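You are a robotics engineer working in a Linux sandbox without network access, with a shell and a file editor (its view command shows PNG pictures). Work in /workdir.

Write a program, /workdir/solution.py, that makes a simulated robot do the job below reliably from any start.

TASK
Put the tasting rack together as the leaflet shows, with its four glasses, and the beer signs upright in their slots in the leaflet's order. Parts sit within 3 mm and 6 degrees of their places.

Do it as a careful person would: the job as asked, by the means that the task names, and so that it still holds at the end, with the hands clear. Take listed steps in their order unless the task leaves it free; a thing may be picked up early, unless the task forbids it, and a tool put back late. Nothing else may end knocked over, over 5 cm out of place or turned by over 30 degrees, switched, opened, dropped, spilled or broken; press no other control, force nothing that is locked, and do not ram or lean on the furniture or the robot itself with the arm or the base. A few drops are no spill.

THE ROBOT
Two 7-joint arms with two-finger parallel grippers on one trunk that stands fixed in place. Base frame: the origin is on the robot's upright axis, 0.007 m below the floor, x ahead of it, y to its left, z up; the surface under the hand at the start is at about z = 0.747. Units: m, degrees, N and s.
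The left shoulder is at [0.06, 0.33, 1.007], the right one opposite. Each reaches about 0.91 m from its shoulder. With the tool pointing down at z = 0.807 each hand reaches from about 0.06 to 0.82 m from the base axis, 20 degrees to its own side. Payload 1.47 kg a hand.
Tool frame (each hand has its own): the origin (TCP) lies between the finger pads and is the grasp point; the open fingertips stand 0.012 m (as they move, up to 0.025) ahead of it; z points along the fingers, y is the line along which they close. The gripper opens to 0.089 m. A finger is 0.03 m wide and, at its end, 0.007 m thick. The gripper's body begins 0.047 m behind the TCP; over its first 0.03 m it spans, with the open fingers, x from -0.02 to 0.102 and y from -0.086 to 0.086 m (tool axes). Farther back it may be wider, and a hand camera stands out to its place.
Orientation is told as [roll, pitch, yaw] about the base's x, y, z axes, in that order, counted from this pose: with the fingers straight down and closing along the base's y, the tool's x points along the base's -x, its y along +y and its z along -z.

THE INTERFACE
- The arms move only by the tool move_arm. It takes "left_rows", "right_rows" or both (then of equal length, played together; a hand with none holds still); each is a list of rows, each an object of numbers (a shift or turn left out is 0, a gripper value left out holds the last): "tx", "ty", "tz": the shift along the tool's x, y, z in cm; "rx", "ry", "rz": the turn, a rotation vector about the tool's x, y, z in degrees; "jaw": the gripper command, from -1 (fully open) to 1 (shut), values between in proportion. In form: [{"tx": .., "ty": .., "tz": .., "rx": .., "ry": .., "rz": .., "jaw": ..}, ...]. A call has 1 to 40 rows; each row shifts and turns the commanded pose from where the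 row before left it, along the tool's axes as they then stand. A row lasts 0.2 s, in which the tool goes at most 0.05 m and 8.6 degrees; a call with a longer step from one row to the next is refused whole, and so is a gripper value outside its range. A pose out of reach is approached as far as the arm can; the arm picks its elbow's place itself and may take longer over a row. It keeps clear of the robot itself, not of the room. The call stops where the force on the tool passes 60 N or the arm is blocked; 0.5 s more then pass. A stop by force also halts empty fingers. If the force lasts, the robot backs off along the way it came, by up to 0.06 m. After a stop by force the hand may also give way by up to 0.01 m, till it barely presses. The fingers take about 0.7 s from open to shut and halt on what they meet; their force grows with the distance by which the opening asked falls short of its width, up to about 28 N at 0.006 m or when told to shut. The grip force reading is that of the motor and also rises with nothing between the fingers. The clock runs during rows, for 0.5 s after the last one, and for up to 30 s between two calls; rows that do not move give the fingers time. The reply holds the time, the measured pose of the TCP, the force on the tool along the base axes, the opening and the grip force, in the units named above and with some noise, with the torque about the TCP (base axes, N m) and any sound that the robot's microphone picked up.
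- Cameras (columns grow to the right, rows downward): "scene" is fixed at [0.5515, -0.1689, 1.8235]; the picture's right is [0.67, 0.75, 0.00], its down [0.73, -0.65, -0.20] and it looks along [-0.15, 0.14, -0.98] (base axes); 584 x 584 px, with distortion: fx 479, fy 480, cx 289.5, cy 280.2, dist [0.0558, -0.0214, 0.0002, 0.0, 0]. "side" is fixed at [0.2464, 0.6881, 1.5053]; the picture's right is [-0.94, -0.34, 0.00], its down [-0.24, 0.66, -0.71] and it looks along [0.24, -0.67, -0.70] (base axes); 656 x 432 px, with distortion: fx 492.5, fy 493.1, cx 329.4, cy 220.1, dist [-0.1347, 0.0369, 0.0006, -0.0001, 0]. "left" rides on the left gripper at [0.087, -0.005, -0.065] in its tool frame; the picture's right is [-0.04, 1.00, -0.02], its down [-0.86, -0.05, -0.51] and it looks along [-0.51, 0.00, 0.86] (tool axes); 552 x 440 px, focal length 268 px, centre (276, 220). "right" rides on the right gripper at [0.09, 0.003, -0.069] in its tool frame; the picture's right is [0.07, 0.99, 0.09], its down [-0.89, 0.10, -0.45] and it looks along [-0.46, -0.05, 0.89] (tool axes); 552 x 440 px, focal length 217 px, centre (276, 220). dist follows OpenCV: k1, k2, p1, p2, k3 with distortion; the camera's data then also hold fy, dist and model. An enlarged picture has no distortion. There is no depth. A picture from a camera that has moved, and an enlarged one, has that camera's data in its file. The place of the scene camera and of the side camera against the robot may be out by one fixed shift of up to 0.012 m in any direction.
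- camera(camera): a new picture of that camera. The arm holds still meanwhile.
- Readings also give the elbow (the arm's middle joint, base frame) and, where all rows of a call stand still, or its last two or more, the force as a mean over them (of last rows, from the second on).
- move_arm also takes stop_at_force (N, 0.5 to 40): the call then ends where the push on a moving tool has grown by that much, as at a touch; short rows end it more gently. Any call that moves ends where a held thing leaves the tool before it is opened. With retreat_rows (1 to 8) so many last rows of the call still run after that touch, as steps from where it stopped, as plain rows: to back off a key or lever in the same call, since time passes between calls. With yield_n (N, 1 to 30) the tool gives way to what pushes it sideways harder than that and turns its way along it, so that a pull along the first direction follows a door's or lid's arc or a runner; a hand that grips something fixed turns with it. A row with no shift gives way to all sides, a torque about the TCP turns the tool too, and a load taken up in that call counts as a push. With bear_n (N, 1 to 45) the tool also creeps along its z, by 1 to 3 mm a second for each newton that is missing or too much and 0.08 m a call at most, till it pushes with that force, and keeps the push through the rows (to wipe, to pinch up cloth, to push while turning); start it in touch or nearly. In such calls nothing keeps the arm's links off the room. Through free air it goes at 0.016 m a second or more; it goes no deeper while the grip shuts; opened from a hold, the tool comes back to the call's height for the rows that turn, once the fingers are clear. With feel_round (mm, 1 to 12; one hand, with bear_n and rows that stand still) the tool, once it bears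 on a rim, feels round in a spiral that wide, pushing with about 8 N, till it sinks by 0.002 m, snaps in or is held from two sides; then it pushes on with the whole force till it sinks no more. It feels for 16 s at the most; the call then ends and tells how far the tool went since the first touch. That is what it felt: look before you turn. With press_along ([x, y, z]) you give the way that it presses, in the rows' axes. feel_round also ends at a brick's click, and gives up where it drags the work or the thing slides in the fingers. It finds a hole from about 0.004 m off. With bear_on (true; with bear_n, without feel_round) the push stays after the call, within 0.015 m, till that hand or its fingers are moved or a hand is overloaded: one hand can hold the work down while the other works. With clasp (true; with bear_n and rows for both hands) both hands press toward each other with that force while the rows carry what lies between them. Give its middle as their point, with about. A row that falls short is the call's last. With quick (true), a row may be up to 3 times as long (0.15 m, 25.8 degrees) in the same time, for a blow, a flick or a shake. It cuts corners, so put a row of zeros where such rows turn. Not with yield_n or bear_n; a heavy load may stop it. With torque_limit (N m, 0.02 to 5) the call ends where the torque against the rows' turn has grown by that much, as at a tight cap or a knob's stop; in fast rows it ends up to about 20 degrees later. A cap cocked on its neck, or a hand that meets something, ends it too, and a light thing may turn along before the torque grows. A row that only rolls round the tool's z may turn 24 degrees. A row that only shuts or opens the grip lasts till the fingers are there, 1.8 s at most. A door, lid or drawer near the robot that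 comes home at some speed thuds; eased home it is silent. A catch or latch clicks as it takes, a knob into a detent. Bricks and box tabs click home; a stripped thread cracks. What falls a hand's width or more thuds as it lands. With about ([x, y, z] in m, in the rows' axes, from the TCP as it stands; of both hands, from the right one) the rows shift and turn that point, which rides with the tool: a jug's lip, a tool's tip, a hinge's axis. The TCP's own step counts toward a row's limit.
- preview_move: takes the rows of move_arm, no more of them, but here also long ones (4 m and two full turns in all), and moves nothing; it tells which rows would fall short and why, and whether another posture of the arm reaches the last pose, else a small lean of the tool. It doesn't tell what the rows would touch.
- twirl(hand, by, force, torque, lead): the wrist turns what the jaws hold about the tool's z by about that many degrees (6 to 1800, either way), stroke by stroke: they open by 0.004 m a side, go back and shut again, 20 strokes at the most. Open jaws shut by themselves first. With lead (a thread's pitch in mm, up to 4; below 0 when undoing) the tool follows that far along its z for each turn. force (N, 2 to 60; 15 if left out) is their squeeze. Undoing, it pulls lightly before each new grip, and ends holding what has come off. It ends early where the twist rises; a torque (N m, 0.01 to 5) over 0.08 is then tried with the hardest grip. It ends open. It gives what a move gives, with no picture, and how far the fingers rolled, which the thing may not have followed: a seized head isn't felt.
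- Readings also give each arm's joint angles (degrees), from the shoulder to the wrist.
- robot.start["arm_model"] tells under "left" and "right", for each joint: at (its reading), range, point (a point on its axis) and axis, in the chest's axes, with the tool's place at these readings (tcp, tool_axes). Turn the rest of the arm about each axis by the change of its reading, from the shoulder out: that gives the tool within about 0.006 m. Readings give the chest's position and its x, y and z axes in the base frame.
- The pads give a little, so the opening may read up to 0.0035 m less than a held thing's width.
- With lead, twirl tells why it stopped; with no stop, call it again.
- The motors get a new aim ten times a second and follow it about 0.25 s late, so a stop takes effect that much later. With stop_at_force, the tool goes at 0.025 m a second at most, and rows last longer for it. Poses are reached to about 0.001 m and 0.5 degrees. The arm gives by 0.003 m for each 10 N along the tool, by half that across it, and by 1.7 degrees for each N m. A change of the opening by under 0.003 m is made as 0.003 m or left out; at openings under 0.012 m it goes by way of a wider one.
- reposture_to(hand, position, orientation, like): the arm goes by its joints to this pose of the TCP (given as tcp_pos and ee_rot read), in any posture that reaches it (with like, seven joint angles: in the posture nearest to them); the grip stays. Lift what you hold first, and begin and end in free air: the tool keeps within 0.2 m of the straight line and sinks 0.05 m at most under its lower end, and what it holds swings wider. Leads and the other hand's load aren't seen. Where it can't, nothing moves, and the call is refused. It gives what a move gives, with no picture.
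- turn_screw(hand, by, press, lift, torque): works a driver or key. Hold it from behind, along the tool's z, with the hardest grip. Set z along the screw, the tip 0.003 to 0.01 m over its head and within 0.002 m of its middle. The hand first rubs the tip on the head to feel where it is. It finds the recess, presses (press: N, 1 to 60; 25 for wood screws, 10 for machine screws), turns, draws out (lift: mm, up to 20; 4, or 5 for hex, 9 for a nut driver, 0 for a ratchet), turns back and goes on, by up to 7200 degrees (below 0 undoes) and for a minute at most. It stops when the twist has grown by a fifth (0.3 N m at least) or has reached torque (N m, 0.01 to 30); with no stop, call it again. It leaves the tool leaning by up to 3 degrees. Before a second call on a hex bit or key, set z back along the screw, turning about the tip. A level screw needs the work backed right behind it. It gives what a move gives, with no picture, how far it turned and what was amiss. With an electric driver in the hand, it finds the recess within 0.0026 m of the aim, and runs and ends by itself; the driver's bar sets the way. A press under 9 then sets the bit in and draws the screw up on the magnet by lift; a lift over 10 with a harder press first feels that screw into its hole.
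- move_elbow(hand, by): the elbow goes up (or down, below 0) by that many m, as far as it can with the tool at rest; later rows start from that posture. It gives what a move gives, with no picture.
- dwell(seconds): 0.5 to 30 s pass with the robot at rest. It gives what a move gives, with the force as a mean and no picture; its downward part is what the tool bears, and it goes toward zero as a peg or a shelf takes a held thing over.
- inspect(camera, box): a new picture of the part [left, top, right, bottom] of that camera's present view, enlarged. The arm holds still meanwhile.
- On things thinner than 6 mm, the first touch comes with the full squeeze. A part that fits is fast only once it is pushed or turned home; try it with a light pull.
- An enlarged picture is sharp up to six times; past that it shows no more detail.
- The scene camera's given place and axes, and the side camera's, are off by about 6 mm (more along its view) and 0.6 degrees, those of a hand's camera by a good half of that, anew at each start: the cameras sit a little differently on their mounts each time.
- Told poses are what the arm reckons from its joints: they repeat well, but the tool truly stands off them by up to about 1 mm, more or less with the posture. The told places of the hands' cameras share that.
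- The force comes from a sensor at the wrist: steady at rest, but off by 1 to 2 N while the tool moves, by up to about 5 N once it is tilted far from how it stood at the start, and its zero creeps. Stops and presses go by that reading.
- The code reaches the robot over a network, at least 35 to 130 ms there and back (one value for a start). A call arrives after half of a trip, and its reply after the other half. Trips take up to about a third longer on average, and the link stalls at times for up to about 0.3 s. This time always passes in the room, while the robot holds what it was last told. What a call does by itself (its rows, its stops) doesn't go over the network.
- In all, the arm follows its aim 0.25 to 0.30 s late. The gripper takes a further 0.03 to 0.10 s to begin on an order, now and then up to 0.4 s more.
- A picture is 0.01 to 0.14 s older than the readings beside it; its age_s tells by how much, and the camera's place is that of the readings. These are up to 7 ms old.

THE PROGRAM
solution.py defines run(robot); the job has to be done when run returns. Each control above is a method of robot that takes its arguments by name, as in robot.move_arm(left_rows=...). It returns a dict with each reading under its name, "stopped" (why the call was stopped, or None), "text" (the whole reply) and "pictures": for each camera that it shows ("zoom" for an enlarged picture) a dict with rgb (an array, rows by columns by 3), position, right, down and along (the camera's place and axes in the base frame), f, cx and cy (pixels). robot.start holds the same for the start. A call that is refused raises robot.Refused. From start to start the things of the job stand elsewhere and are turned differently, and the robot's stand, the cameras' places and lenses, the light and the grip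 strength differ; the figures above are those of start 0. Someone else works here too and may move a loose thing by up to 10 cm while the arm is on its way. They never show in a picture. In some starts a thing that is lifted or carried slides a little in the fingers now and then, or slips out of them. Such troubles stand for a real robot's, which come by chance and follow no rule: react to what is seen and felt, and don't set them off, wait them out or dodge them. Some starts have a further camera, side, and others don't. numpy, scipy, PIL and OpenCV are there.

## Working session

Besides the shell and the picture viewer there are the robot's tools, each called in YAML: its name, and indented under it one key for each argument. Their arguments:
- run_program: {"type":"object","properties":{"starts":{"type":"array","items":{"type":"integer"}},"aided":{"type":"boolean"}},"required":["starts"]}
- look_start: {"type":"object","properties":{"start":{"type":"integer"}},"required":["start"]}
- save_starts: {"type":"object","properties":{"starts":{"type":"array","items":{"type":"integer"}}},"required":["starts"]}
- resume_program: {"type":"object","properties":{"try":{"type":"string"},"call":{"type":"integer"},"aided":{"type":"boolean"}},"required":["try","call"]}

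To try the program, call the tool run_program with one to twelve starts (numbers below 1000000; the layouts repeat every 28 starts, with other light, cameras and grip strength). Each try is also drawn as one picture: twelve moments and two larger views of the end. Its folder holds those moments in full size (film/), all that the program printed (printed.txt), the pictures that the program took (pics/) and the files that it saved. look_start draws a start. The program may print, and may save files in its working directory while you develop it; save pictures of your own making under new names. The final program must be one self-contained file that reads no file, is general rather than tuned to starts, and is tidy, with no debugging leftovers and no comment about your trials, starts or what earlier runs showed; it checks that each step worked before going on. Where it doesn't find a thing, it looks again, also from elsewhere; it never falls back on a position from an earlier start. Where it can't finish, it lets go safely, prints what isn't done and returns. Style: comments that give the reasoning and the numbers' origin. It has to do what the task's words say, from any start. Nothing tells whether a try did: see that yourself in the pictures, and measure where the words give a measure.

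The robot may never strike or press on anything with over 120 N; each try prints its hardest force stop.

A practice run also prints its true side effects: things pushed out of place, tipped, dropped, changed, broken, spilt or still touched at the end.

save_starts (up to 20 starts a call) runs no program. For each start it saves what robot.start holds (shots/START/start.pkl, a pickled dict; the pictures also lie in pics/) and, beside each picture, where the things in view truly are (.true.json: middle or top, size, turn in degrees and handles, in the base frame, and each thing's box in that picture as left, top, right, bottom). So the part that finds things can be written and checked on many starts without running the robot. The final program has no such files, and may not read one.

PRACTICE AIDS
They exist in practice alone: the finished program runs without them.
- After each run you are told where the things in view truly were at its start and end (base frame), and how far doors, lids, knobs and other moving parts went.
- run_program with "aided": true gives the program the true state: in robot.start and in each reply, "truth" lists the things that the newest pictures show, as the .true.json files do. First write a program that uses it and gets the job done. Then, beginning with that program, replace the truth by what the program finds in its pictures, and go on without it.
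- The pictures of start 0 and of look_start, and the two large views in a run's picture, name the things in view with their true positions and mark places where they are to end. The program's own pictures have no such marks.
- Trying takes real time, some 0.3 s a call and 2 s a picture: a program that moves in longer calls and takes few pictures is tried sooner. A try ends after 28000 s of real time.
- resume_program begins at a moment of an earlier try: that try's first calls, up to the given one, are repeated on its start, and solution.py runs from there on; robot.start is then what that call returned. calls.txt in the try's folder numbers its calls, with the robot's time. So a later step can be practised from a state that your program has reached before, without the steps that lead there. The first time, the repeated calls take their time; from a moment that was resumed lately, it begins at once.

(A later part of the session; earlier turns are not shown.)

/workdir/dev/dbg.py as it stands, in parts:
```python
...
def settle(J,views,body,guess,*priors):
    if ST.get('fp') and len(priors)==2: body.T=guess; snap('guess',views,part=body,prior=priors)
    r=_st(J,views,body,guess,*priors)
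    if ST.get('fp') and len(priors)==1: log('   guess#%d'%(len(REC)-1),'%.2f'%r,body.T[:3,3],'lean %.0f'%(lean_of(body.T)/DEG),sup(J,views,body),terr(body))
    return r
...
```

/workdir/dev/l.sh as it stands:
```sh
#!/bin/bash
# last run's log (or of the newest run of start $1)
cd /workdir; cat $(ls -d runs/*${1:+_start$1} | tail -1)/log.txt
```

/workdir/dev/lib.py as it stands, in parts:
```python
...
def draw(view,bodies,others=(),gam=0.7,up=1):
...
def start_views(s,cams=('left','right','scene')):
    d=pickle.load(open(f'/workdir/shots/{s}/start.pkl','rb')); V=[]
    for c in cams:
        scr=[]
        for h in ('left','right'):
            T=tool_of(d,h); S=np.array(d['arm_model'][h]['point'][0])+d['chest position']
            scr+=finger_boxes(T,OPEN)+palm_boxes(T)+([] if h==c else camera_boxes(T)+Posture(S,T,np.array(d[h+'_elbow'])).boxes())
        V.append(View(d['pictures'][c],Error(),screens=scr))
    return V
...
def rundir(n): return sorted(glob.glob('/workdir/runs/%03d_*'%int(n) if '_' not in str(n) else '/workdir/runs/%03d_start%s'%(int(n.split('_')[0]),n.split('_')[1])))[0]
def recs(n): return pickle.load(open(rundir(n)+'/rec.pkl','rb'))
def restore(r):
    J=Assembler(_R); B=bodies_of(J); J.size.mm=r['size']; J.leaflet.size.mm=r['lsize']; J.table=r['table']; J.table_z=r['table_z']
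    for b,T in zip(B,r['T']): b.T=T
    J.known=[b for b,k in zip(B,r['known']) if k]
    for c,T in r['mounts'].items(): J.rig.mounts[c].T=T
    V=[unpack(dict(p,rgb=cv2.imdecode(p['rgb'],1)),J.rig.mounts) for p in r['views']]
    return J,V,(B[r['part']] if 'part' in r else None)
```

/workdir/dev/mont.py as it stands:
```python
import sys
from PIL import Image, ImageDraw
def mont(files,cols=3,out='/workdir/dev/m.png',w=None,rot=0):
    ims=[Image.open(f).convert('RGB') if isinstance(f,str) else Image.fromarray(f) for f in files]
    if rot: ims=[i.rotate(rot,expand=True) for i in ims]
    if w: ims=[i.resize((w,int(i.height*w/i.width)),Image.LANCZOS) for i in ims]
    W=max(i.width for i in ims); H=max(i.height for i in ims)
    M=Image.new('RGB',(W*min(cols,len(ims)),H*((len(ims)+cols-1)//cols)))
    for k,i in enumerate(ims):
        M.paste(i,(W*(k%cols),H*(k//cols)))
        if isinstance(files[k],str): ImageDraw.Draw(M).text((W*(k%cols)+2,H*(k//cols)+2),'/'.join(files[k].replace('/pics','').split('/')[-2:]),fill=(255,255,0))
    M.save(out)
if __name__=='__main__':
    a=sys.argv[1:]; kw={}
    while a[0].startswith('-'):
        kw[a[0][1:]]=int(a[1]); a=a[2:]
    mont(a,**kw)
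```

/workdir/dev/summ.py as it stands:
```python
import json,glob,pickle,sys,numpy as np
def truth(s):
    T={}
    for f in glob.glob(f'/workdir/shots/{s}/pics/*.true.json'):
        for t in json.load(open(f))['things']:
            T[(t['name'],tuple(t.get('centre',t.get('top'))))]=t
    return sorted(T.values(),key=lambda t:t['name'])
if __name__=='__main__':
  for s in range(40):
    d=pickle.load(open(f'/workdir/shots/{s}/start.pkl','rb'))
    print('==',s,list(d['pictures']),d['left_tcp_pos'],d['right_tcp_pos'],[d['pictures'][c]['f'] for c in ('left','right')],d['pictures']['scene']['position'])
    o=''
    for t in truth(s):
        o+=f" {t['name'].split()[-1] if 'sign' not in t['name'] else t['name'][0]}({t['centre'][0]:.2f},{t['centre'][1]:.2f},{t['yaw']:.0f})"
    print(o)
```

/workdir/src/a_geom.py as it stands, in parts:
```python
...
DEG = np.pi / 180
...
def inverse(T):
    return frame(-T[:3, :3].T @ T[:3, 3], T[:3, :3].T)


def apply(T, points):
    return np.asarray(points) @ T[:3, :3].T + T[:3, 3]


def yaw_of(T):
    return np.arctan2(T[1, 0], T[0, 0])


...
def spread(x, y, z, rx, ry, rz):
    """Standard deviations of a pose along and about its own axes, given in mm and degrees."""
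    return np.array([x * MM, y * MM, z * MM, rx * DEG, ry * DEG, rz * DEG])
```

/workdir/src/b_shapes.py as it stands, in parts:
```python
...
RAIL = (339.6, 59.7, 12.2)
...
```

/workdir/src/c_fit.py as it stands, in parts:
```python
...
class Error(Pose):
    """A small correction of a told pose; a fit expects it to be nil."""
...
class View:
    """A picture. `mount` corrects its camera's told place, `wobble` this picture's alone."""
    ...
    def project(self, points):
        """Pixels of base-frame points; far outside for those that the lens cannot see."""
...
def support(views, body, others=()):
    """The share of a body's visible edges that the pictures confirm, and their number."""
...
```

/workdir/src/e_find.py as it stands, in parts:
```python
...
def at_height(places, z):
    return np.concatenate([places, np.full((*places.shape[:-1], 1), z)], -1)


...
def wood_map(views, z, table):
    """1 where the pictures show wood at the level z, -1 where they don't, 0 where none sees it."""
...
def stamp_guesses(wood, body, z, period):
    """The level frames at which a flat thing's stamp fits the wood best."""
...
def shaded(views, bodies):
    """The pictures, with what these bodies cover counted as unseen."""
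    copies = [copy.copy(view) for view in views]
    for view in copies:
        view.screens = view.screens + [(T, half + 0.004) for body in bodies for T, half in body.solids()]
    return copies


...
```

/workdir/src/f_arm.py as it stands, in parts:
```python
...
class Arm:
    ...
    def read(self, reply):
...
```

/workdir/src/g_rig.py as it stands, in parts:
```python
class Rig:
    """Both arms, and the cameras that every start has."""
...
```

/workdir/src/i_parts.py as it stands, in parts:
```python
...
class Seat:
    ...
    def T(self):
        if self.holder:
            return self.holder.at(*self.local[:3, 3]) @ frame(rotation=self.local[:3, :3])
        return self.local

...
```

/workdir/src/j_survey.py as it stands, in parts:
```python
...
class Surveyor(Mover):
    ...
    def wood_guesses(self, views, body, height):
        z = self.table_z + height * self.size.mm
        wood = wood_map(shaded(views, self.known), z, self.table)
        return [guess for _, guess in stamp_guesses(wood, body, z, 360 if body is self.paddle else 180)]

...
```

View /workdir/dev/m.png

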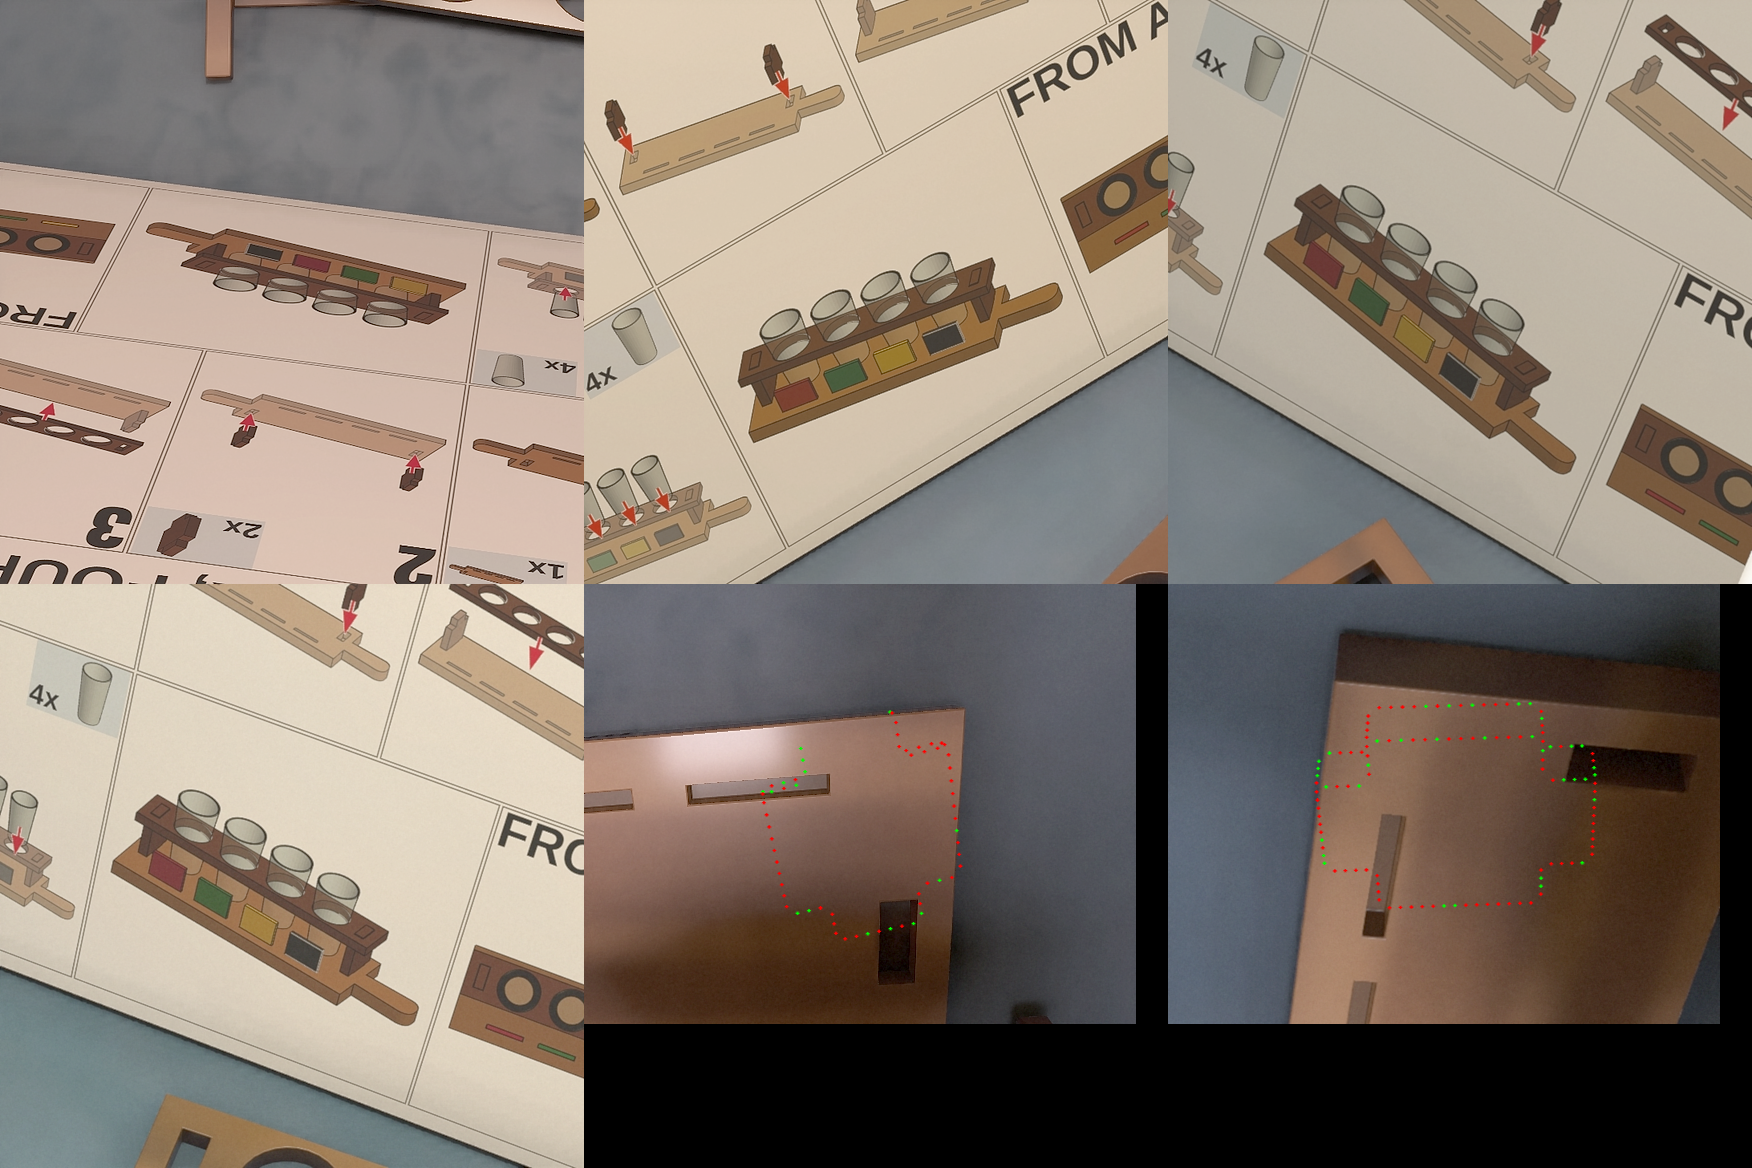

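```bash
cd /workdir; dev/l.sh 23 | grep -B3 'was blocked' | grep -v 'guess\|MISHAP\|^--' | cut -c1-215 | head -40; dev/l.sh 6 | grep -B1 -A1 'edge -' | cut -c1-200; dev/l.sh 13 | grep  'edge -' | cut -c1-200; python3 - <<'E'
exec(open('dev/lib.py').read())
for s in (23,6,13):
    r=recs('17_%d'%s)[-1]; print(s,r['table'][0][:3,3],yaw_of(r['table'][0])/DEG,r['table'][1])
E
```

```text
 263   512     r 13 [ 0.443 -0.     0.956] e [-0.5  0.3  0.1] w88.8 F [ 0.  -0.3 -0.1] M [0.03, -0.01, -0.02] spin 64 elb 8 edge 133 j3 19 gap 299   
 266   514     repost r [ 40.822   7.486   0.    109.663  -0.397  63.033 116.011] [ 40.    7.4   0.9 109.7  -0.4  63.1 116.2] [ 0.443 -0.001  0.957]
 267   516     r 9 [ 0.349 -0.191  0.955] e [-27.2 -14.    1.7] w88.8 F [ 0.1 -0.3 -0.2] M [0.03, 0.01, -0.02] spin 67 elb 14 edge 31 j3 -5 gap 400  stopped in row 8 (right hand): the arm was blocked (forearm on som
 388   682     r 19 [ 0.3   -0.249  1.017] e [ 0.5 -0.3 -0.5] w88.8 F [-0.3 -0.1 -0.1] M [0.0, -0.07, -0.02] spin 180 elb -84 edge 80 j3 16 gap 87   
 392   684     repost r [ 18.505 -45.53   -0.    145.95    0.003  79.785   0.11 ] [ 17.8 -45.5   0.5 145.9   0.3  79.8  -0.4] [ 0.3   -0.249  1.017]
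 393   686     r 15 [ 0.316 -0.253  1.018] e [  20.1 -101.9   -1.5] w88.8 F [-0.6 -0.1 -0.1] M [-0.01, -0.11, -0.02] spin 191 elb -2 edge 44 j3 0 gap 75  stopped in row 4 (right hand): the arm was blocked; the comma
 416   707     r 16 [ 0.334 -0.264  0.986] e [27.8 24.  30.8] w88.8 F [-0.4 -0.1 -0.3] M [-0.01, -0.08, -0.01] spin 149 elb 8 edge 44 j3 -2 gap 44  stopped in row 11 (right hand): the arm was blocked (forearm on som
 423   710 find_part False upright [ 0.306 -0.227  0.764]
 426   710 resting#141 (array([ 0.306, -0.227,  0.736]), 0.09)
 427   718     r 18 [ 0.331 -0.245  0.98 ] e [-96.1  17.1 -23.8] w88.8 F [-0.6 -0.1 -0.3] M [-0.01, -0.12, -0.01] spin 165 elb 0 edge 44 j3 -0 gap 137  stopped in row 6 (right hand): the arm was blocked (forearm on 
 433   718 find_part False upright [ 0.306 -0.227  0.764]
 436   718 resting#143 (array([ 0.306, -0.227,  0.736]), 0.09)
 440   727     r 15 [ 0.328 -0.225  0.975] e [-76.1  14.1 -18.9] w88.8 F [-0.7 -0.1 -0.3] M [-0.03, -0.13, 0.0] spin 182 elb -6 edge 43 j3 2 gap 95  stopped in row 6 (right hand): the arm was blocked (forearm on som
 563   918     r 13 [ 0.444 -0.     0.957] e [-0.5  0.1 -0.6] w88.8 F [-0.4 -0.7 -0.3] M [0.07, -0.07, -0.01] spin 64 elb 8 edge 133 j3 18 gap 307   
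 567   919     repost r [ 40.624   7.486   0.    109.544   0.104  63.158 115.485] [ 34.1   7.5   6.9 109.5  -0.9  63.2 116.2] [ 0.444 -0.001  0.957]
 568   922     r 9 [ 0.342 -0.192  0.953] e [-28.4 -11.7   3.2] w88.8 F [-0.4 -0.5 -0.1] M [0.04, -0.07, 0.0] spin 67 elb -1 edge 42 j3 0 gap 399  stopped in row 8 (right hand): the arm was blocked; the commanded po
 672  1126     r 13 [ 0.444 -0.     0.957] e [-0.5  0.1 -0.4] w88.8 F [ 0.  -0.6 -0.4] M [0.07, -0.01, -0.01] spin 64 elb 9 edge 131 j3 19 gap 305   
 675  1128     repost r [ 40.621   7.165   0.    110.084   0.113  62.493 115.477] [ 42.    7.1  -1.5 110.2   0.4  62.5 115.4] [ 0.443 -0.001  0.957]
 676  1131     r 9 [ 0.347 -0.186  0.955] e [-31.1 -14.9   1.6] w88.8 F [-0.1 -0.6 -0.5] M [0.06, -0.02, -0.01] spin 67 elb 2 edge 43 j3 -1 gap 396  stopped in row 8 (right hand): the arm was blocked; the commanded 
  46    97     repost r [ -2.441   2.169   0.    104.058   0.107  73.575  89.706] [ 14.4   2.3 -17.2 104.    0.8  73.6  89.2] [ 0.55  -0.351  1.03 ]
  47   102     r 23 [ 0.3   -0.47   1.029] e [ 0.2 -0.3  0.6] w88.8 F [ 0.2  0.2 -0.4] M [-0.02, 0.02, 0.0] spin 270 elb 179 edge -34 j3 -35 gap 106   
  48   108     l 26 [0.464 0.319 0.855] e [-0.5 -0.7 -1.4] w12.9 F [-0.4 -0.4  0.1] M [0.04, -0.04, 0.03] spin 183 elb 9 edge 258 j3 -12 gap 404   
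  42    89     r 25 [ 0.55  -0.351  1.01 ] e [-1.   0.1 -0.6] w88.7 F [-0.1  0.1 -0.2] M [-0.03, 0.0, 0.01] spin 270 elb 0 edge -10 j3 0 gap 40   
23 [0.575  0.1621 0.7364] 1.5985363721847536 [0.3615 0.632  2.    ]
6 [0.6053 0.1131 0.7496] 4.289151668548584 [0.3601 0.6277 2.    ]
13 [0.6425 0.1726 0.7295] 3.691386938095093 [0.3591 0.6277 2.    ]
```

```bash
cd /workdir; dev/l.sh 3 | awk '$1>=206 && $1<=222' | cut -c1-230; echo; dev/l.sh 7 | awk '$1>=94 && $1<=104' | cut -c1-230; dev/l.sh 7 | grep find_rail; echo; dev/l.sh 19 | awk '$1>=66 && $1<=100' | cut -c1-230
```

```text
 206   381     r 9 [ 0.635 -0.083  0.931] e [ 0.3 -0.3 -0.2] w88.7 F [ 0.2 -0.1  0.3] M [0.03, 0.03, 0.0] spin 97 elb -3 edge 213 j3 -2 gap 140   
 207   385     l 20 [0.795 0.214 0.877] e [ 0.1 -0.7  0.3] w88.7 F [0.3 0.6 0.5] M [-0.1, 0.09, -0.01] spin 189 elb 9 edge 156 j3 6 gap 172   
 208   385   measure#58 glass [-0.4 -0.2  0.2  0.   0.   0. ] [('l', '0.93/97')] [0.  0.3 0.1]
 209   387     l 4 [0.794 0.213 0.877] e [-0.3  0.1  0.3] w76.7 F [0.2 0.7 0.8] M [-0.1, 0.08, 0.01] spin 190 elb 9 edge 157 j3 6 gap 171   
 210   390     l 12 [0.795 0.213 0.832] e [0.1 0.3 1. ] w76.7 F [0.3 0.6 0.8] M [-0.09, 0.11, 0.01] spin 190 elb 9 edge 156 j3 6 gap 183 {'stop_at_force': 6}  
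 211   392     l 3 [0.795 0.213 0.832] e [0.3 0.2 0.1] w54.8 F [0.2 0.6 0.6] M [-0.08, 0.08, 0.01] spin 190 elb 9 edge 156 j3 6 gap 183   
 212   394     l 9 [0.794 0.213 0.875] e [-0.4 -0.3 -0.1] w54.8 F [ 0.2  1.2 -0.8] M [-0.17, 0.07, -0.01] spin 190 elb 9 edge 157 j3 6 gap 171 {'stop_at_force': 20}  
 212   394 MISHAP no free way for the left hand
 213   397     l 12 [0.795 0.213 0.858] e [ 0.2  0.1 -0.3] w54.8 F [ 0.   0.6 -0.3] M [-0.09, 0.05, 0.01] spin 190 elb 9 edge 156 j3 5 gap 176   
 214   400     l 11 [0.796 0.213 0.832] e [ 1.9  0.3 -6.9] w54.8 F [0.5 0.8 0.9] M [-0.13, 0.11, 0.01] spin 190 elb 8 edge 156 j3 5 gap 183 {'stop_at_force': 3} stopped in row 11 (left hand): the force on the tool changed by as mu
 215   401     l 3 [0.796 0.213 0.832] e [0. 0. 0.] w64.8 F [0.3 1.  0.7] M [-0.14, 0.1, 0.01] spin 190 elb 8 edge 155 j3 5 gap 183   
 216   403     l 6 [0.795 0.213 0.887] e [-1.1 -0.1 -0. ] w64.8 F [0.2 0.8 0.6] M [-0.12, 0.09, 0.0] spin 189 elb 7 edge 157 j3 5 gap 169   
 217   405     l 3 [0.795 0.213 0.887] e [-0.4 -0.2 -0.3] w88.7 F [0.3 0.6 0.6] M [-0.08, 0.1, 0.01] spin 189 elb 7 edge 156 j3 5 gap 169   
 219   408     r 11 [ 0.625 -0.09   1.011] e [-0.1  0.1 -0.4] w88.7 F [-0.1  0.1  0.1] M [-0.01, -0.01, 0.0] spin 37 elb -15 edge 216 j3 -12 gap 200   

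  94   176   paddle#21 [-0.5  0.1  0.1] [('r', '0.93/133'), ('l', '0.98/102')] [array([-0.1,  0. ,  0.3]), array([ 0.1,  0. , -0.1])]
  94   176   measure#22 upright [ 0.3  0.2 -0.3 -0.4 -0.3  0.1] [('r', '0.90/60'), ('l', '0.85/79')] [ 0.1 -1.  -1.5]
  94   176 SITS upright [ 0.2  0.  -0.5 -0.2 -0.4 -0.4] True
  94   176 MISHAP no hand can bring the rail to its place
  95   182     r 18 [ 0.551 -0.25   1.015] e [ 0.3  0.9 -0.5] w88.5 F [-0.3  0.1 -0.4] M [-0.03, -0.05, -0.01] spin 270 elb -3 edge 113 j3 -10 gap 295   
  97   184     l 7 [0.549 0.25  1.014] e [ 0.  -0.5  0.2] w88.8 F [ 0.1  0.1 -0.5] M [-0.02, 0.02, -0.01] spin 270 elb -4 edge 329 j3 -16 gap 311   
 100   184    guess#23 0.37 [ 0.946 -0.4    0.735] lean 1 [('r', '0.39/176')] [ 278.8 -480.8  -24.3]
 100   184 find_part False rail [ 0.946 -0.402  0.736]
 101   184 find_rail#24 False 1 
 102   184 find_rail#25 False 1 
 103   184    guess#26 0.32 [ 0.945 -0.401  0.735] lean 1 [('r', '0.33/176')] [ 277.8 -481.5  -24.4]
 104   187     repost l [  9.358   3.664  -0.    104.802  -0.212  71.629  90.125] [ 13.7   3.7  -4.5 104.7   0.1  71.7  89.8] [0.55  0.25  1.014]
  33    59 find_rail#2 True 6 
 101   184 find_rail#24 False 1 
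 102   184 find_rail#25 False 1 
 106   187 find_rail#28 True 3 

  66   125   paddle#15 [-0.8 -0.2  0. ] [('r', '1.00/149'), ('l', '0.98/114')] [array([-0.3,  0. ,  0.5]), array([0.4, 0.3, 0.1])]
  66   125   measure#16 upright [-0.5 -0.  -0.1 -0.2  0.5  0.2] [('r', '0.86/60'), ('l', '0.97/77')] [ 0.1 -1.3 -1.8]
  66   125 SITS upright [-0.7 -0.3 -0.6 -0.3  0.4 -0.1] True
  66   125 PLAN rail 4.29 right w28 (90, 26) [ 0. 11. 16.] from [ 0.775 -0.034  0.757] to [ 0.593 -0.01   0.804] paddle 
  67   127     l 7 [0.644 0.184 0.923] e [ 0.3 -0.4 -0.2] w88.7 F [0.2 0.  0.2] M [0.0, 0.04, -0.01] spin 269 elb 4 edge 170 j3 2 gap 197   
  68   130     r 8 [ 0.764 -0.033  0.818] e [-0.1 -0.2 -0.9] w88.7 F [-0.1  0.7  0.4] M [-0.08, 0.0, -0.06] spin 143 elb -9 edge 218 j3 -7 gap 93   
  70   130   measure#17 rail [-0.5  1.3  1.8  0.3  0.4  0.3] [('r', '0.84/142'), ('l', '0.89/89')] [ 0.8 -0.9  0.3]
  71   131     r 4 [ 0.763 -0.034  0.818] e [-0.3  0.8  0.7] w48.8 F [0.3 0.6 0.3] M [-0.09, 0.07, -0.05] spin 143 elb -9 edge 218 j3 -7 gap 92   
  72   134     r 12 [ 0.764 -0.034  0.774] e [ 0.4 -0.2  0.7] w48.8 F [0.5 0.5 0.3] M [-0.07, 0.07, -0.05] spin 142 elb -10 edge 217 j3 -8 gap 95 {'stop_at_force': 6}  
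  73   136     r 3 [ 0.765 -0.033  0.78 ] e [ 4.8 -0.9 -4.9] w17.7 F [0.8 0.7 5.8] M [-0.14, -0.14, -0.03] spin 142 elb -11 edge 216 j3 -8 gap 94   
  73   136 MISHAP the fingers closed to 18 mm on the rail
  74   138     r 3 [ 0.765 -0.033  0.78 ] e [ 3.1 -0.6 -3.4] w27.9 F [0.1 0.7 0. ] M [-0.11, 0.01, -0.06] spin 142 elb -11 edge 216 j3 -8 gap 94   
  75   140     r 6 [ 0.765 -0.034  0.829] e [-1.1  0.5  3.3] w27.9 F [0.1 0.9 0.5] M [-0.11, 0.04, -0.07] spin 144 elb -8 edge 216 j3 -7 gap 92   
  76   141     r 3 [ 0.765 -0.034  0.829] e [-0.5  0.4  1.7] w88.7 F [0.2 0.8 0.5] M [-0.1, 0.06, -0.06] spin 144 elb -8 edge 216 j3 -7 gap 92   
  78   144     l 9 [0.639 0.199 0.953] e [-0.2 -0.3  0.1] w88.7 F [ 0.2 -0.1  0.1] M [0.02, 0.03, -0.01] spin 313 elb -7 edge 172 j3 -5 gap 107   
  83   144    guess#18 0.77 [ 0.769 -0.033  0.757] lean 1 [('l', '1.00/250'), ('r', '0.74/141'), ('s', '0.40/121')] [ 0.7  0.5 -2. ]
  83   144 find_part True rail [ 0.769 -0.033  0.757]
  83   144 PLAN rail 4.26 right w28 (90, 18) [ 0.  8. 16.] from [ 0.769 -0.033  0.757] to [ 0.593 -0.01   0.804] paddle 
  84   147     l 9 [0.644 0.183 0.923] e [-0.5 -0.6 -0.2] w88.7 F [-0.2  0.   0.3] M [0.0, -0.02, 0.0] spin 269 elb 3 edge 172 j3 2 gap 92   
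  85   149     r 5 [ 0.76  -0.032  0.816] e [-1.2 -0.2  1.3] w88.7 F [-0.1  0.4  0.3] M [-0.06, -0.01, -0.03] spin 148 elb -2 edge 204 j3 -2 gap 99   
  87   149   measure#19 rail [-0.2 -0.2  1.2 -0.4  0.5  0.1] [('r', '0.93/175'), ('l', '0.91/91')] [ 0.9  0.2 -0.8]
  88   150     r 4 [ 0.761 -0.032  0.819] e [-0.1  0.4  0.5] w48.8 F [-0.2  0.5  0.2] M [-0.07, -0.03, -0.02] spin 148 elb -1 edge 204 j3 -3 gap 98   
  89   154     r 12 [ 0.76  -0.032  0.772] e [-1.3  0.3  1.4] w48.8 F [0.  0.6 0.5] M [-0.08, 0.02, -0.03] spin 147 elb -3 edge 205 j3 -3 gap 98 {'stop_at_force': 6}  
  90   155     r 3 [ 0.76  -0.032  0.774] e [-0.1  0.1 -0.9] w29.3 F [-0.2  0.5  2.9] M [-0.08, 0.07, -0.08] spin 147 elb -2 edge 205 j3 -3 gap 97   
  91   157     r 5 [ 0.76  -0.032  0.793] e [-0.4  0.2  0.6] w27.9 F [ 0.1  0.6 -0.3] M [-0.08, 0.03, -0.03] spin 148 elb -2 edge 205 j3 -3 gap 96 {'stop_at_force': 20}  
  92   160     r 15 [ 0.586 -0.013  0.851] e [ 0.3 -0.1  0.4] w27.9 F [ 0.   0.2 -0.5] M [-0.05, 0.01, -0.01] spin 165 elb 8 edge 374 j3 4 gap 79   
  94   160   paddle#20 [ 0.3 -0.2  0.1] [('r', '0.75/4'), ('l', '0.91/85')] [array([0. , 0. , 0.1]), array([ 0. ,  0. , -0.2])]
  94   160   measure#21 rail [ 0.4  3.8 -0.4 -5.7 -0.4  0.3] [('r', '0.87/169'), ('l', '0.84/201')] [ 0.4 -0.4 -0. ]
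  95   162     r 4 [ 0.59  -0.012  0.842] e [-0.5  0.   0.3] w27.9 F [-0.3  0.2 -0.4] M [-0.04, -0.03, -0.01] spin 167 elb 10 edge 360 j3 5 gap 72   
  97   162   paddle#22 [-0.1  0.7 -0. ] [('r', '0.83/51'), ('l', '0.89/85')] [array([0.1, 0.3, 0.1]), array([ 0.2, -0.2, -0.2])]
  97   162   measure#23 rail [ 0.1  0.  -0.1  0.4 -0.   0. ] [('r', '0.84/168'), ('l', '0.94/215')] [ 0.5 -0.4 -0.9]
  98   164     r 2 [ 0.592 -0.011  0.843] e [ 0.7  0.  -0.3] w27.9 F [-0.4  0.5 -0.5] M [-0.08, -0.06, -0.02] spin 167 elb 10 edge 359 j3 5 gap 71   
  99   167     r 12 [ 0.591 -0.012  0.821] e [ 0.4 -0.1 -1.9] w27.9 F [-1.2 -0.3  3.2] M [-0.11, 0.09, -0.01] spin 166 elb 10 edge 360 j3 5 gap 75 {'stop_at_force': 5}  
 100   168     r 3 [ 0.591 -0.012  0.819] e [-0.2 -0.1  0.9] w38.4 F [0.2 0.4 0.4] M [-0.06, 0.04, -0.02] spin 166 elb 11 edge 360 j3 5 gap 75   
```

View /workdir/runs/017_start23/film.png

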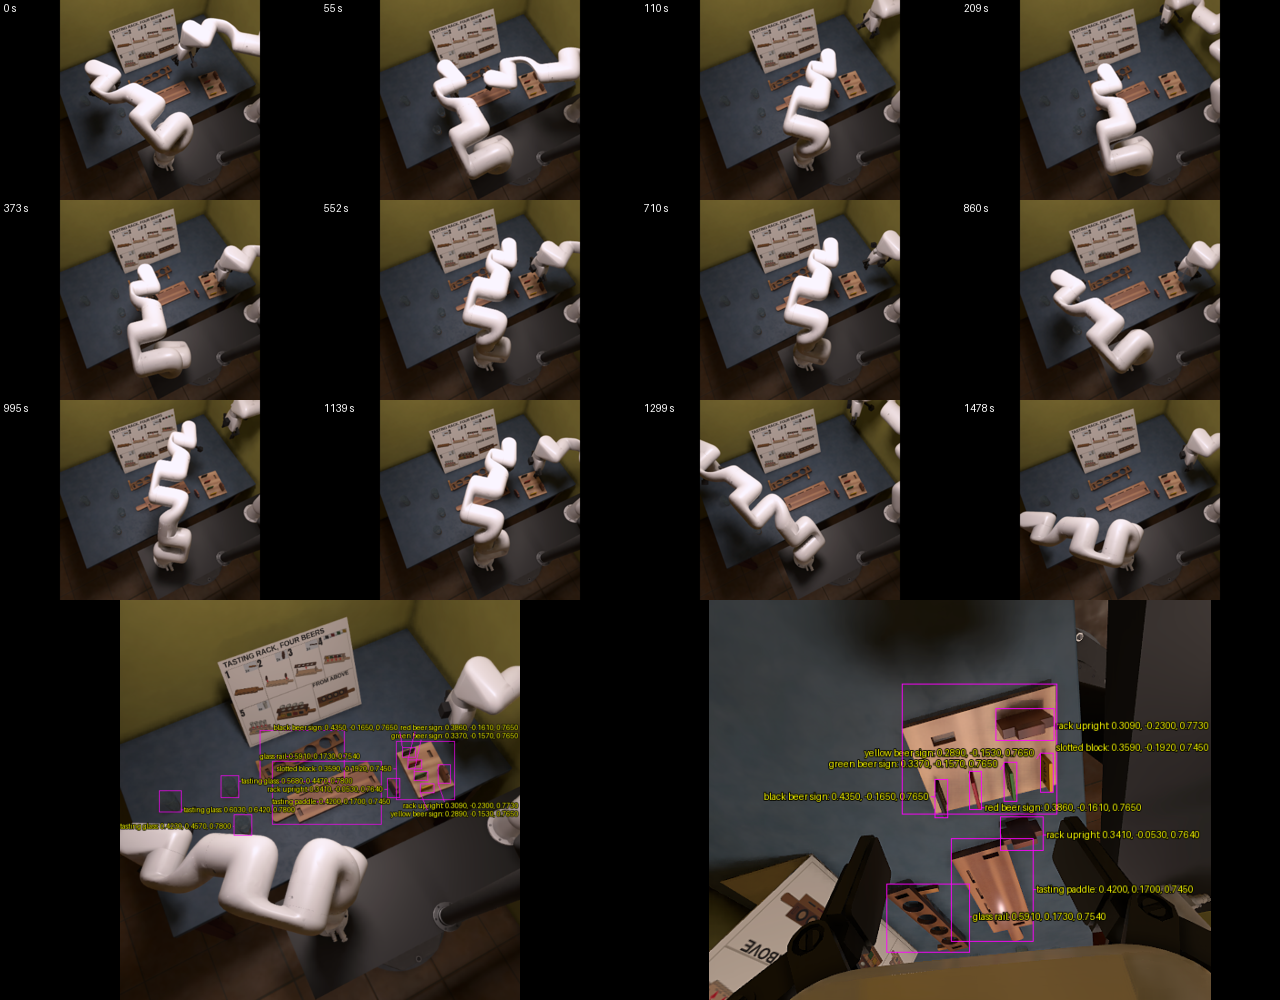

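```bash
cd /workdir; python3 - <<'E'
exec(open('dev/lib.py').read())
R=recs('17_23')
J,V,_=restore(R[1]); T,h=J.table
def box(v,im):
    for z in (0,):
        c=np.array([(-1,-1),(1,-1),(1,1),(-1,1),(-1,-1),(-2.2,-1)])*h[:2]
        for a,b in zip(c,c[1:]):
            P=v.project(apply(T,at_height(np.linspace(a,b,60),z)))
            for p in P: cv2.circle(im,(int(p[0]),int(p[1])),1,(0,255,0),-1)
    return im
ims=[box(v,draw(v,[],gam=0.5)) for v in V[1:3]+V[4:6]]
r=[r for r in R if r['n']>=416 and any(v['cam']=='scene' for v in r['views']) and r['tag']=='resting'][0]; print(r['n'])
J,V,_=restore(r)
import glob
from PIL import Image
print([f for f in sorted(glob.glob(rundir('17_23')+'/pics/*scene.png'))])
mont(ims,cols=2)
E
```

```text
426
['/workdir/runs/017_start23/pics/000_scene.png', '/workdir/runs/017_start23/pics/041_scene.png', '/workdir/runs/017_start23/pics/072_scene.png', '/workdir/runs/017_start23/pics/150_scene.png', '/workdir/runs/017_start23/pics/174_scene.png', '/workdir/runs/017_start23/pics/268_scene.png', '/workdir/runs/017_start23/pics/293_scene.png', '/workdir/runs/017_start23/pics/304_scene.png', '/workdir/runs/017_start23/pics/377_scene.png', '/workdir/runs/017_start23/pics/401_scene.png', '/workdir/runs/017_start23/pics/435_scene.png', '/workdir/runs/017_start23/pics/455_scene.png', '/workdir/runs/017_start23/pics/465_scene.png', '/workdir/runs/017_start23/pics/479_scene.png', '/workdir/runs/017_start23/pics/568_scene.png', '/workdir/runs/017_start23/pics/594_scene.png', '/workdir/runs/017_start23/pics/611_scene.png', '/workdir/runs/017_start23/pics/681_scene.png', '/workdir/runs/017_start23/pics/708_scene.png', '/workdir/runs/017_start23/pics/721_scene.png', '/workdir/runs/017_start23/pics/766_scene.png', '/workdir/runs/017_start23/pics/823_scene.png',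 '/workdir/runs/017_start23/pics/846_scene.png', '/workdir/runs/017_start23/pics/878_scene.png', '/workdir/runs/017_start23/pics/906_scene.png', '/workdir/runs/017_start23/pics/927_scene.png']
```

View /workdir/dev/m.png

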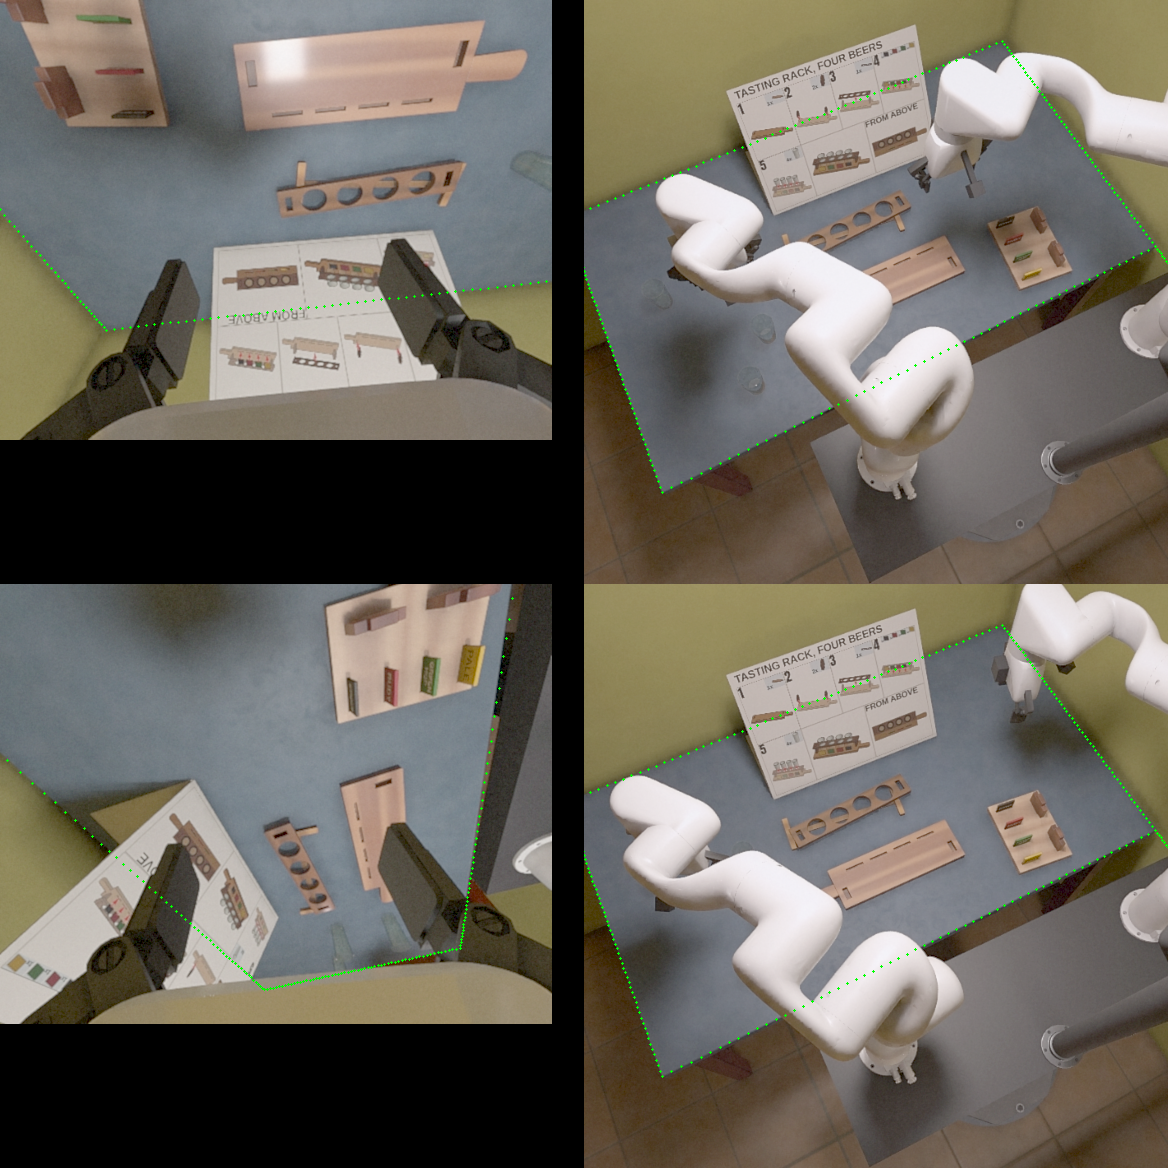

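```bash
cd /workdir; cat > dev/balls.py <<'E'
exec(open('dev/lib.py').read())
ims=[]
for s,c in eval(sys.argv[1]):
    class R: Refused=Exception; start=pickle.load(open(f'/workdir/shots/{s}/start.pkl','rb'))
    rig=Rig(R); v=View(R.start['pictures'][c],Error()); im=draw(v,[],gam=0.9)
    for a in rig.arms.values():
        for k,(p,r) in enumerate(a.posture.links):
            q=v.project(p); d=apply(inverse(v.T),p)[2]
            if q[0]>-1e3: cv2.circle(im,(int(q[0]),int(q[1])),int(r*v.focal[0]/d),(255,0,0) if a.side=='left' else (0,0,255),1); cv2.putText(im,str(k),(int(q[0])-4,int(q[1])+4),0,0.4,(0,0,0))
    ims.append(im)
mont(ims,cols=3)
print(R.start['arm_model']['left']['point'],R.start['arm_model']['right']['point'],R.start['arm_model']['right']['at'])
E
python3 dev/balls.py "[(23,'scene'),(8,'scene'),(3,'scene'),(0,'scene'),(6,'scene'),(13,'scene')]"
```

```text
[[0.06, 0.33, 0.0], [0.06, 0.33, 0.0], [0.0207, 0.2638, 0.2827], [0.0693, 0.2807, 0.2934], [0.3944, 0.4111, 0.269], [0.3944, 0.4111, 0.269], [0.4638, 0.4421, 0.172]] [[0.06, -0.33, 0.0], [0.06, -0.33, 0.0], [0.1287, -0.3149, 0.2844], [0.1687, -0.2829, 0.2731], [0.4424, -0.0678, 0.227], [0.4424, -0.0678, 0.227], [0.501, -0.0194, 0.13]] [12.37, 13.88, 25.64, 97.77, -6.35, 69.8, -140.39]
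```

View /workdir/dev/m.png

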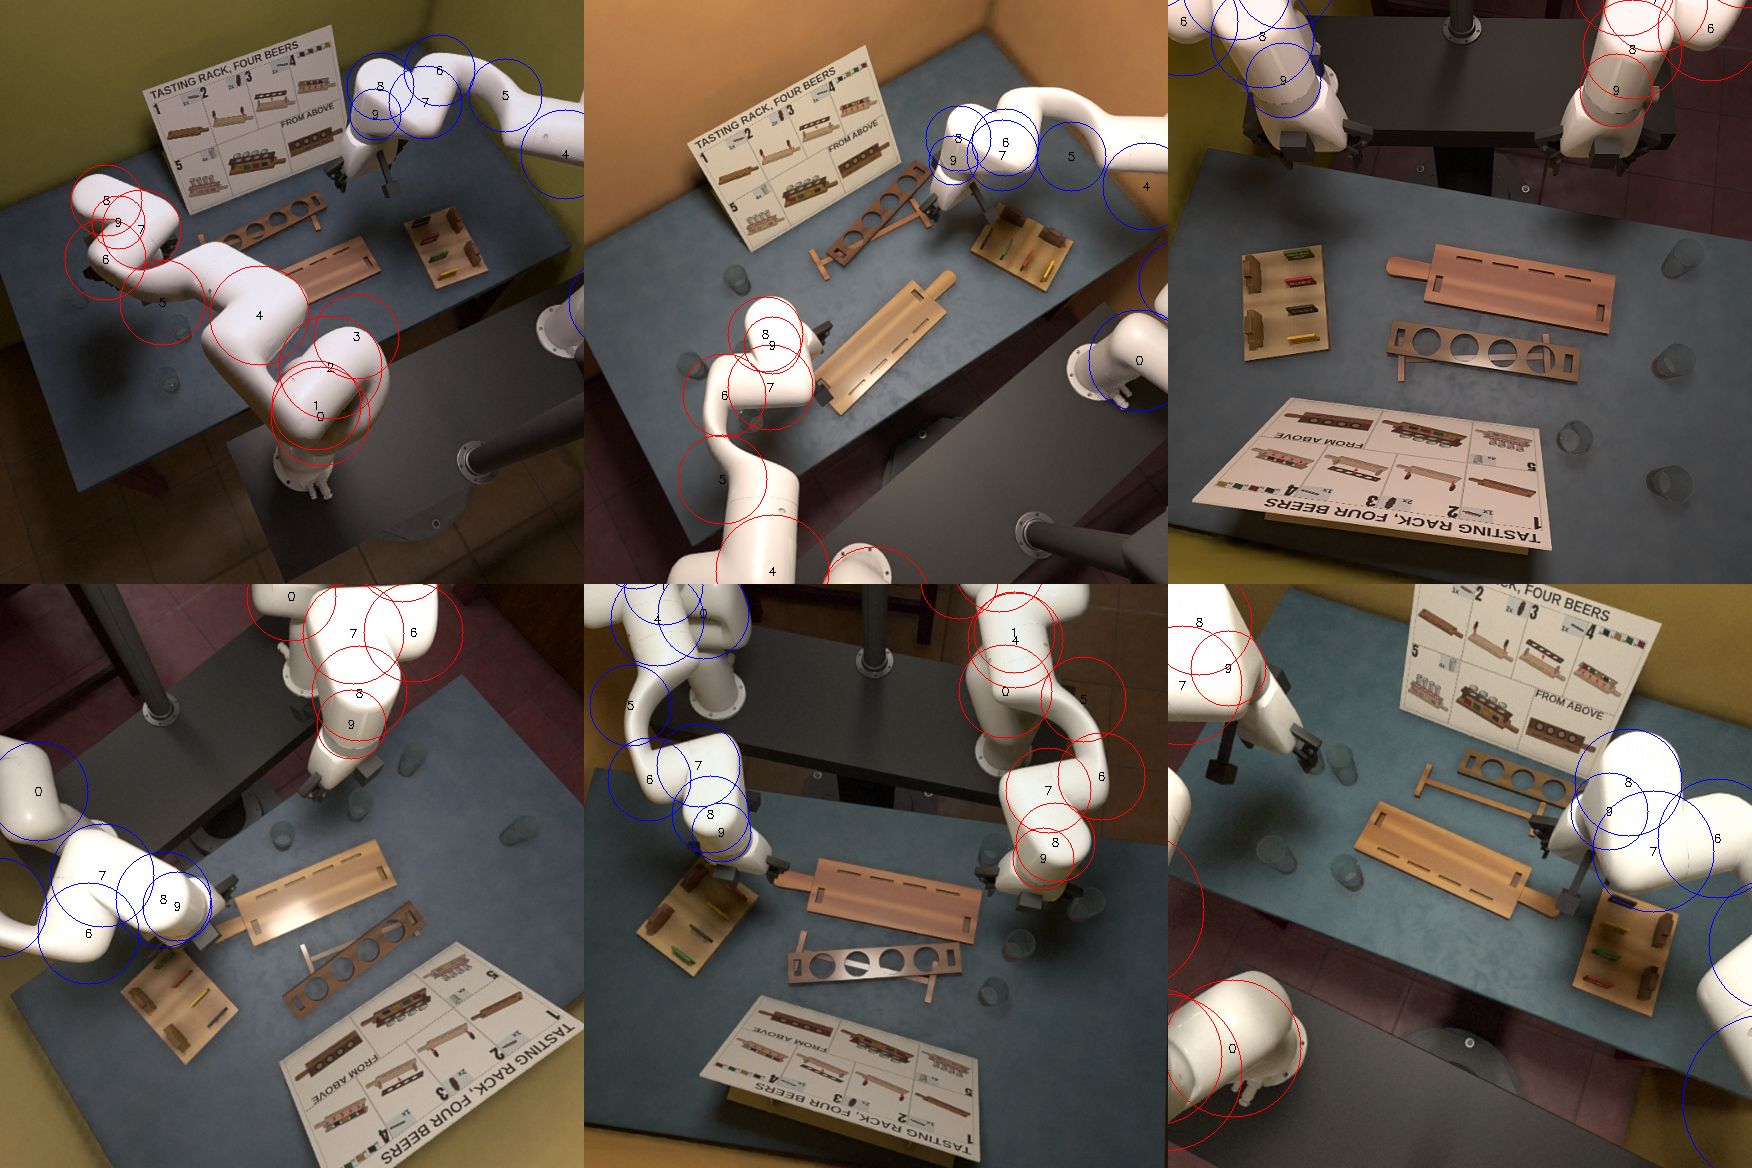

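```bash
cd /workdir; python3 - <<'E'
exec(open('dev/lib.py').read())
R=recs('17_7')
J,V,_=restore(R[2])
for g in J.wood_guesses(V,J.rail,1.7*RAIL[2]):
    s=J.settle(V,J.rail,g,spread(6,6,6,6,1.5,1.5)); print(g[:3,3],yaw_of(g)/DEG,s,J.rail.T[:3,3],[np.round(support([v],J.rail,J.known),2) for v in V])
z=J.table_z+1.7*RAIL[2]*J.size.mm
w=wood_map(shaded(V,J.known),z,J.table); print([round(float(s),2) for s,_ in stamp_guesses(w,J.rail,z,180)])
mont([cv2.resize(np.dstack([((w+1)*127).astype(np.uint8)]*3),None,fx=1.2,fy=1.2)]+[draw(v,[]) for v in V[1:]],cols=3)
E
```

```text
[0.67   0.08   0.7536] 81.0 0.7767107965227776 [0.6682 0.0807 0.7575] [array([ 0.77, 97.  ]), array([ 0.68, 72.  ]), array([ 0.89, 46.  ]), array([ 0.38, 16.  ]), array([ 0.93, 69.  ]), array([ 0.9, 21. ])]
[ 0.95   -0.396   0.7536] 9.0 0.7833527196602318 [ 0.9461 -0.4019  0.7356] [array([ 0.91, 18.  ]), array([ 0.66, 11.  ]), array([0., 0.]), array([0., 0.]), array([ 1., 21.]), array([0., 0.])]
[0.694  0.084  0.7536] 96.0 0.3352589957667177 [0.6912 0.0809 0.7544] [array([ 0.26, 67.  ]), array([ 0.33, 71.  ]), array([ 0.44, 47.  ]), array([ 0.4, 19. ]), array([  0.28, 116.  ]), array([ 0.58, 24.  ])]
[ 0.714  -0.096   0.7536] 126.0 0.4179824527635849 [ 0.7011 -0.1009  0.7497] [array([ 0.44, 41.  ]), array([ 0.36, 58.  ]), array([ 0.57, 26.  ]), array([ 0.48, 27.  ]), array([ 0.4, 51. ]), array([0., 0.])]
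[0.698  0.016  0.7536] 105.0 0.23112941122729533 [0.6925 0.0245 0.7533] [array([ 0.25, 47.  ]), array([ 0.27, 83.  ]), array([ 0.19, 38.  ]), array([ 0.31, 10.  ]), array([ 0.2, 90. ]), array([ 0.27, 12.  ])]
[0.54, 0.26, 0.25, 0.21, 0.21]
```

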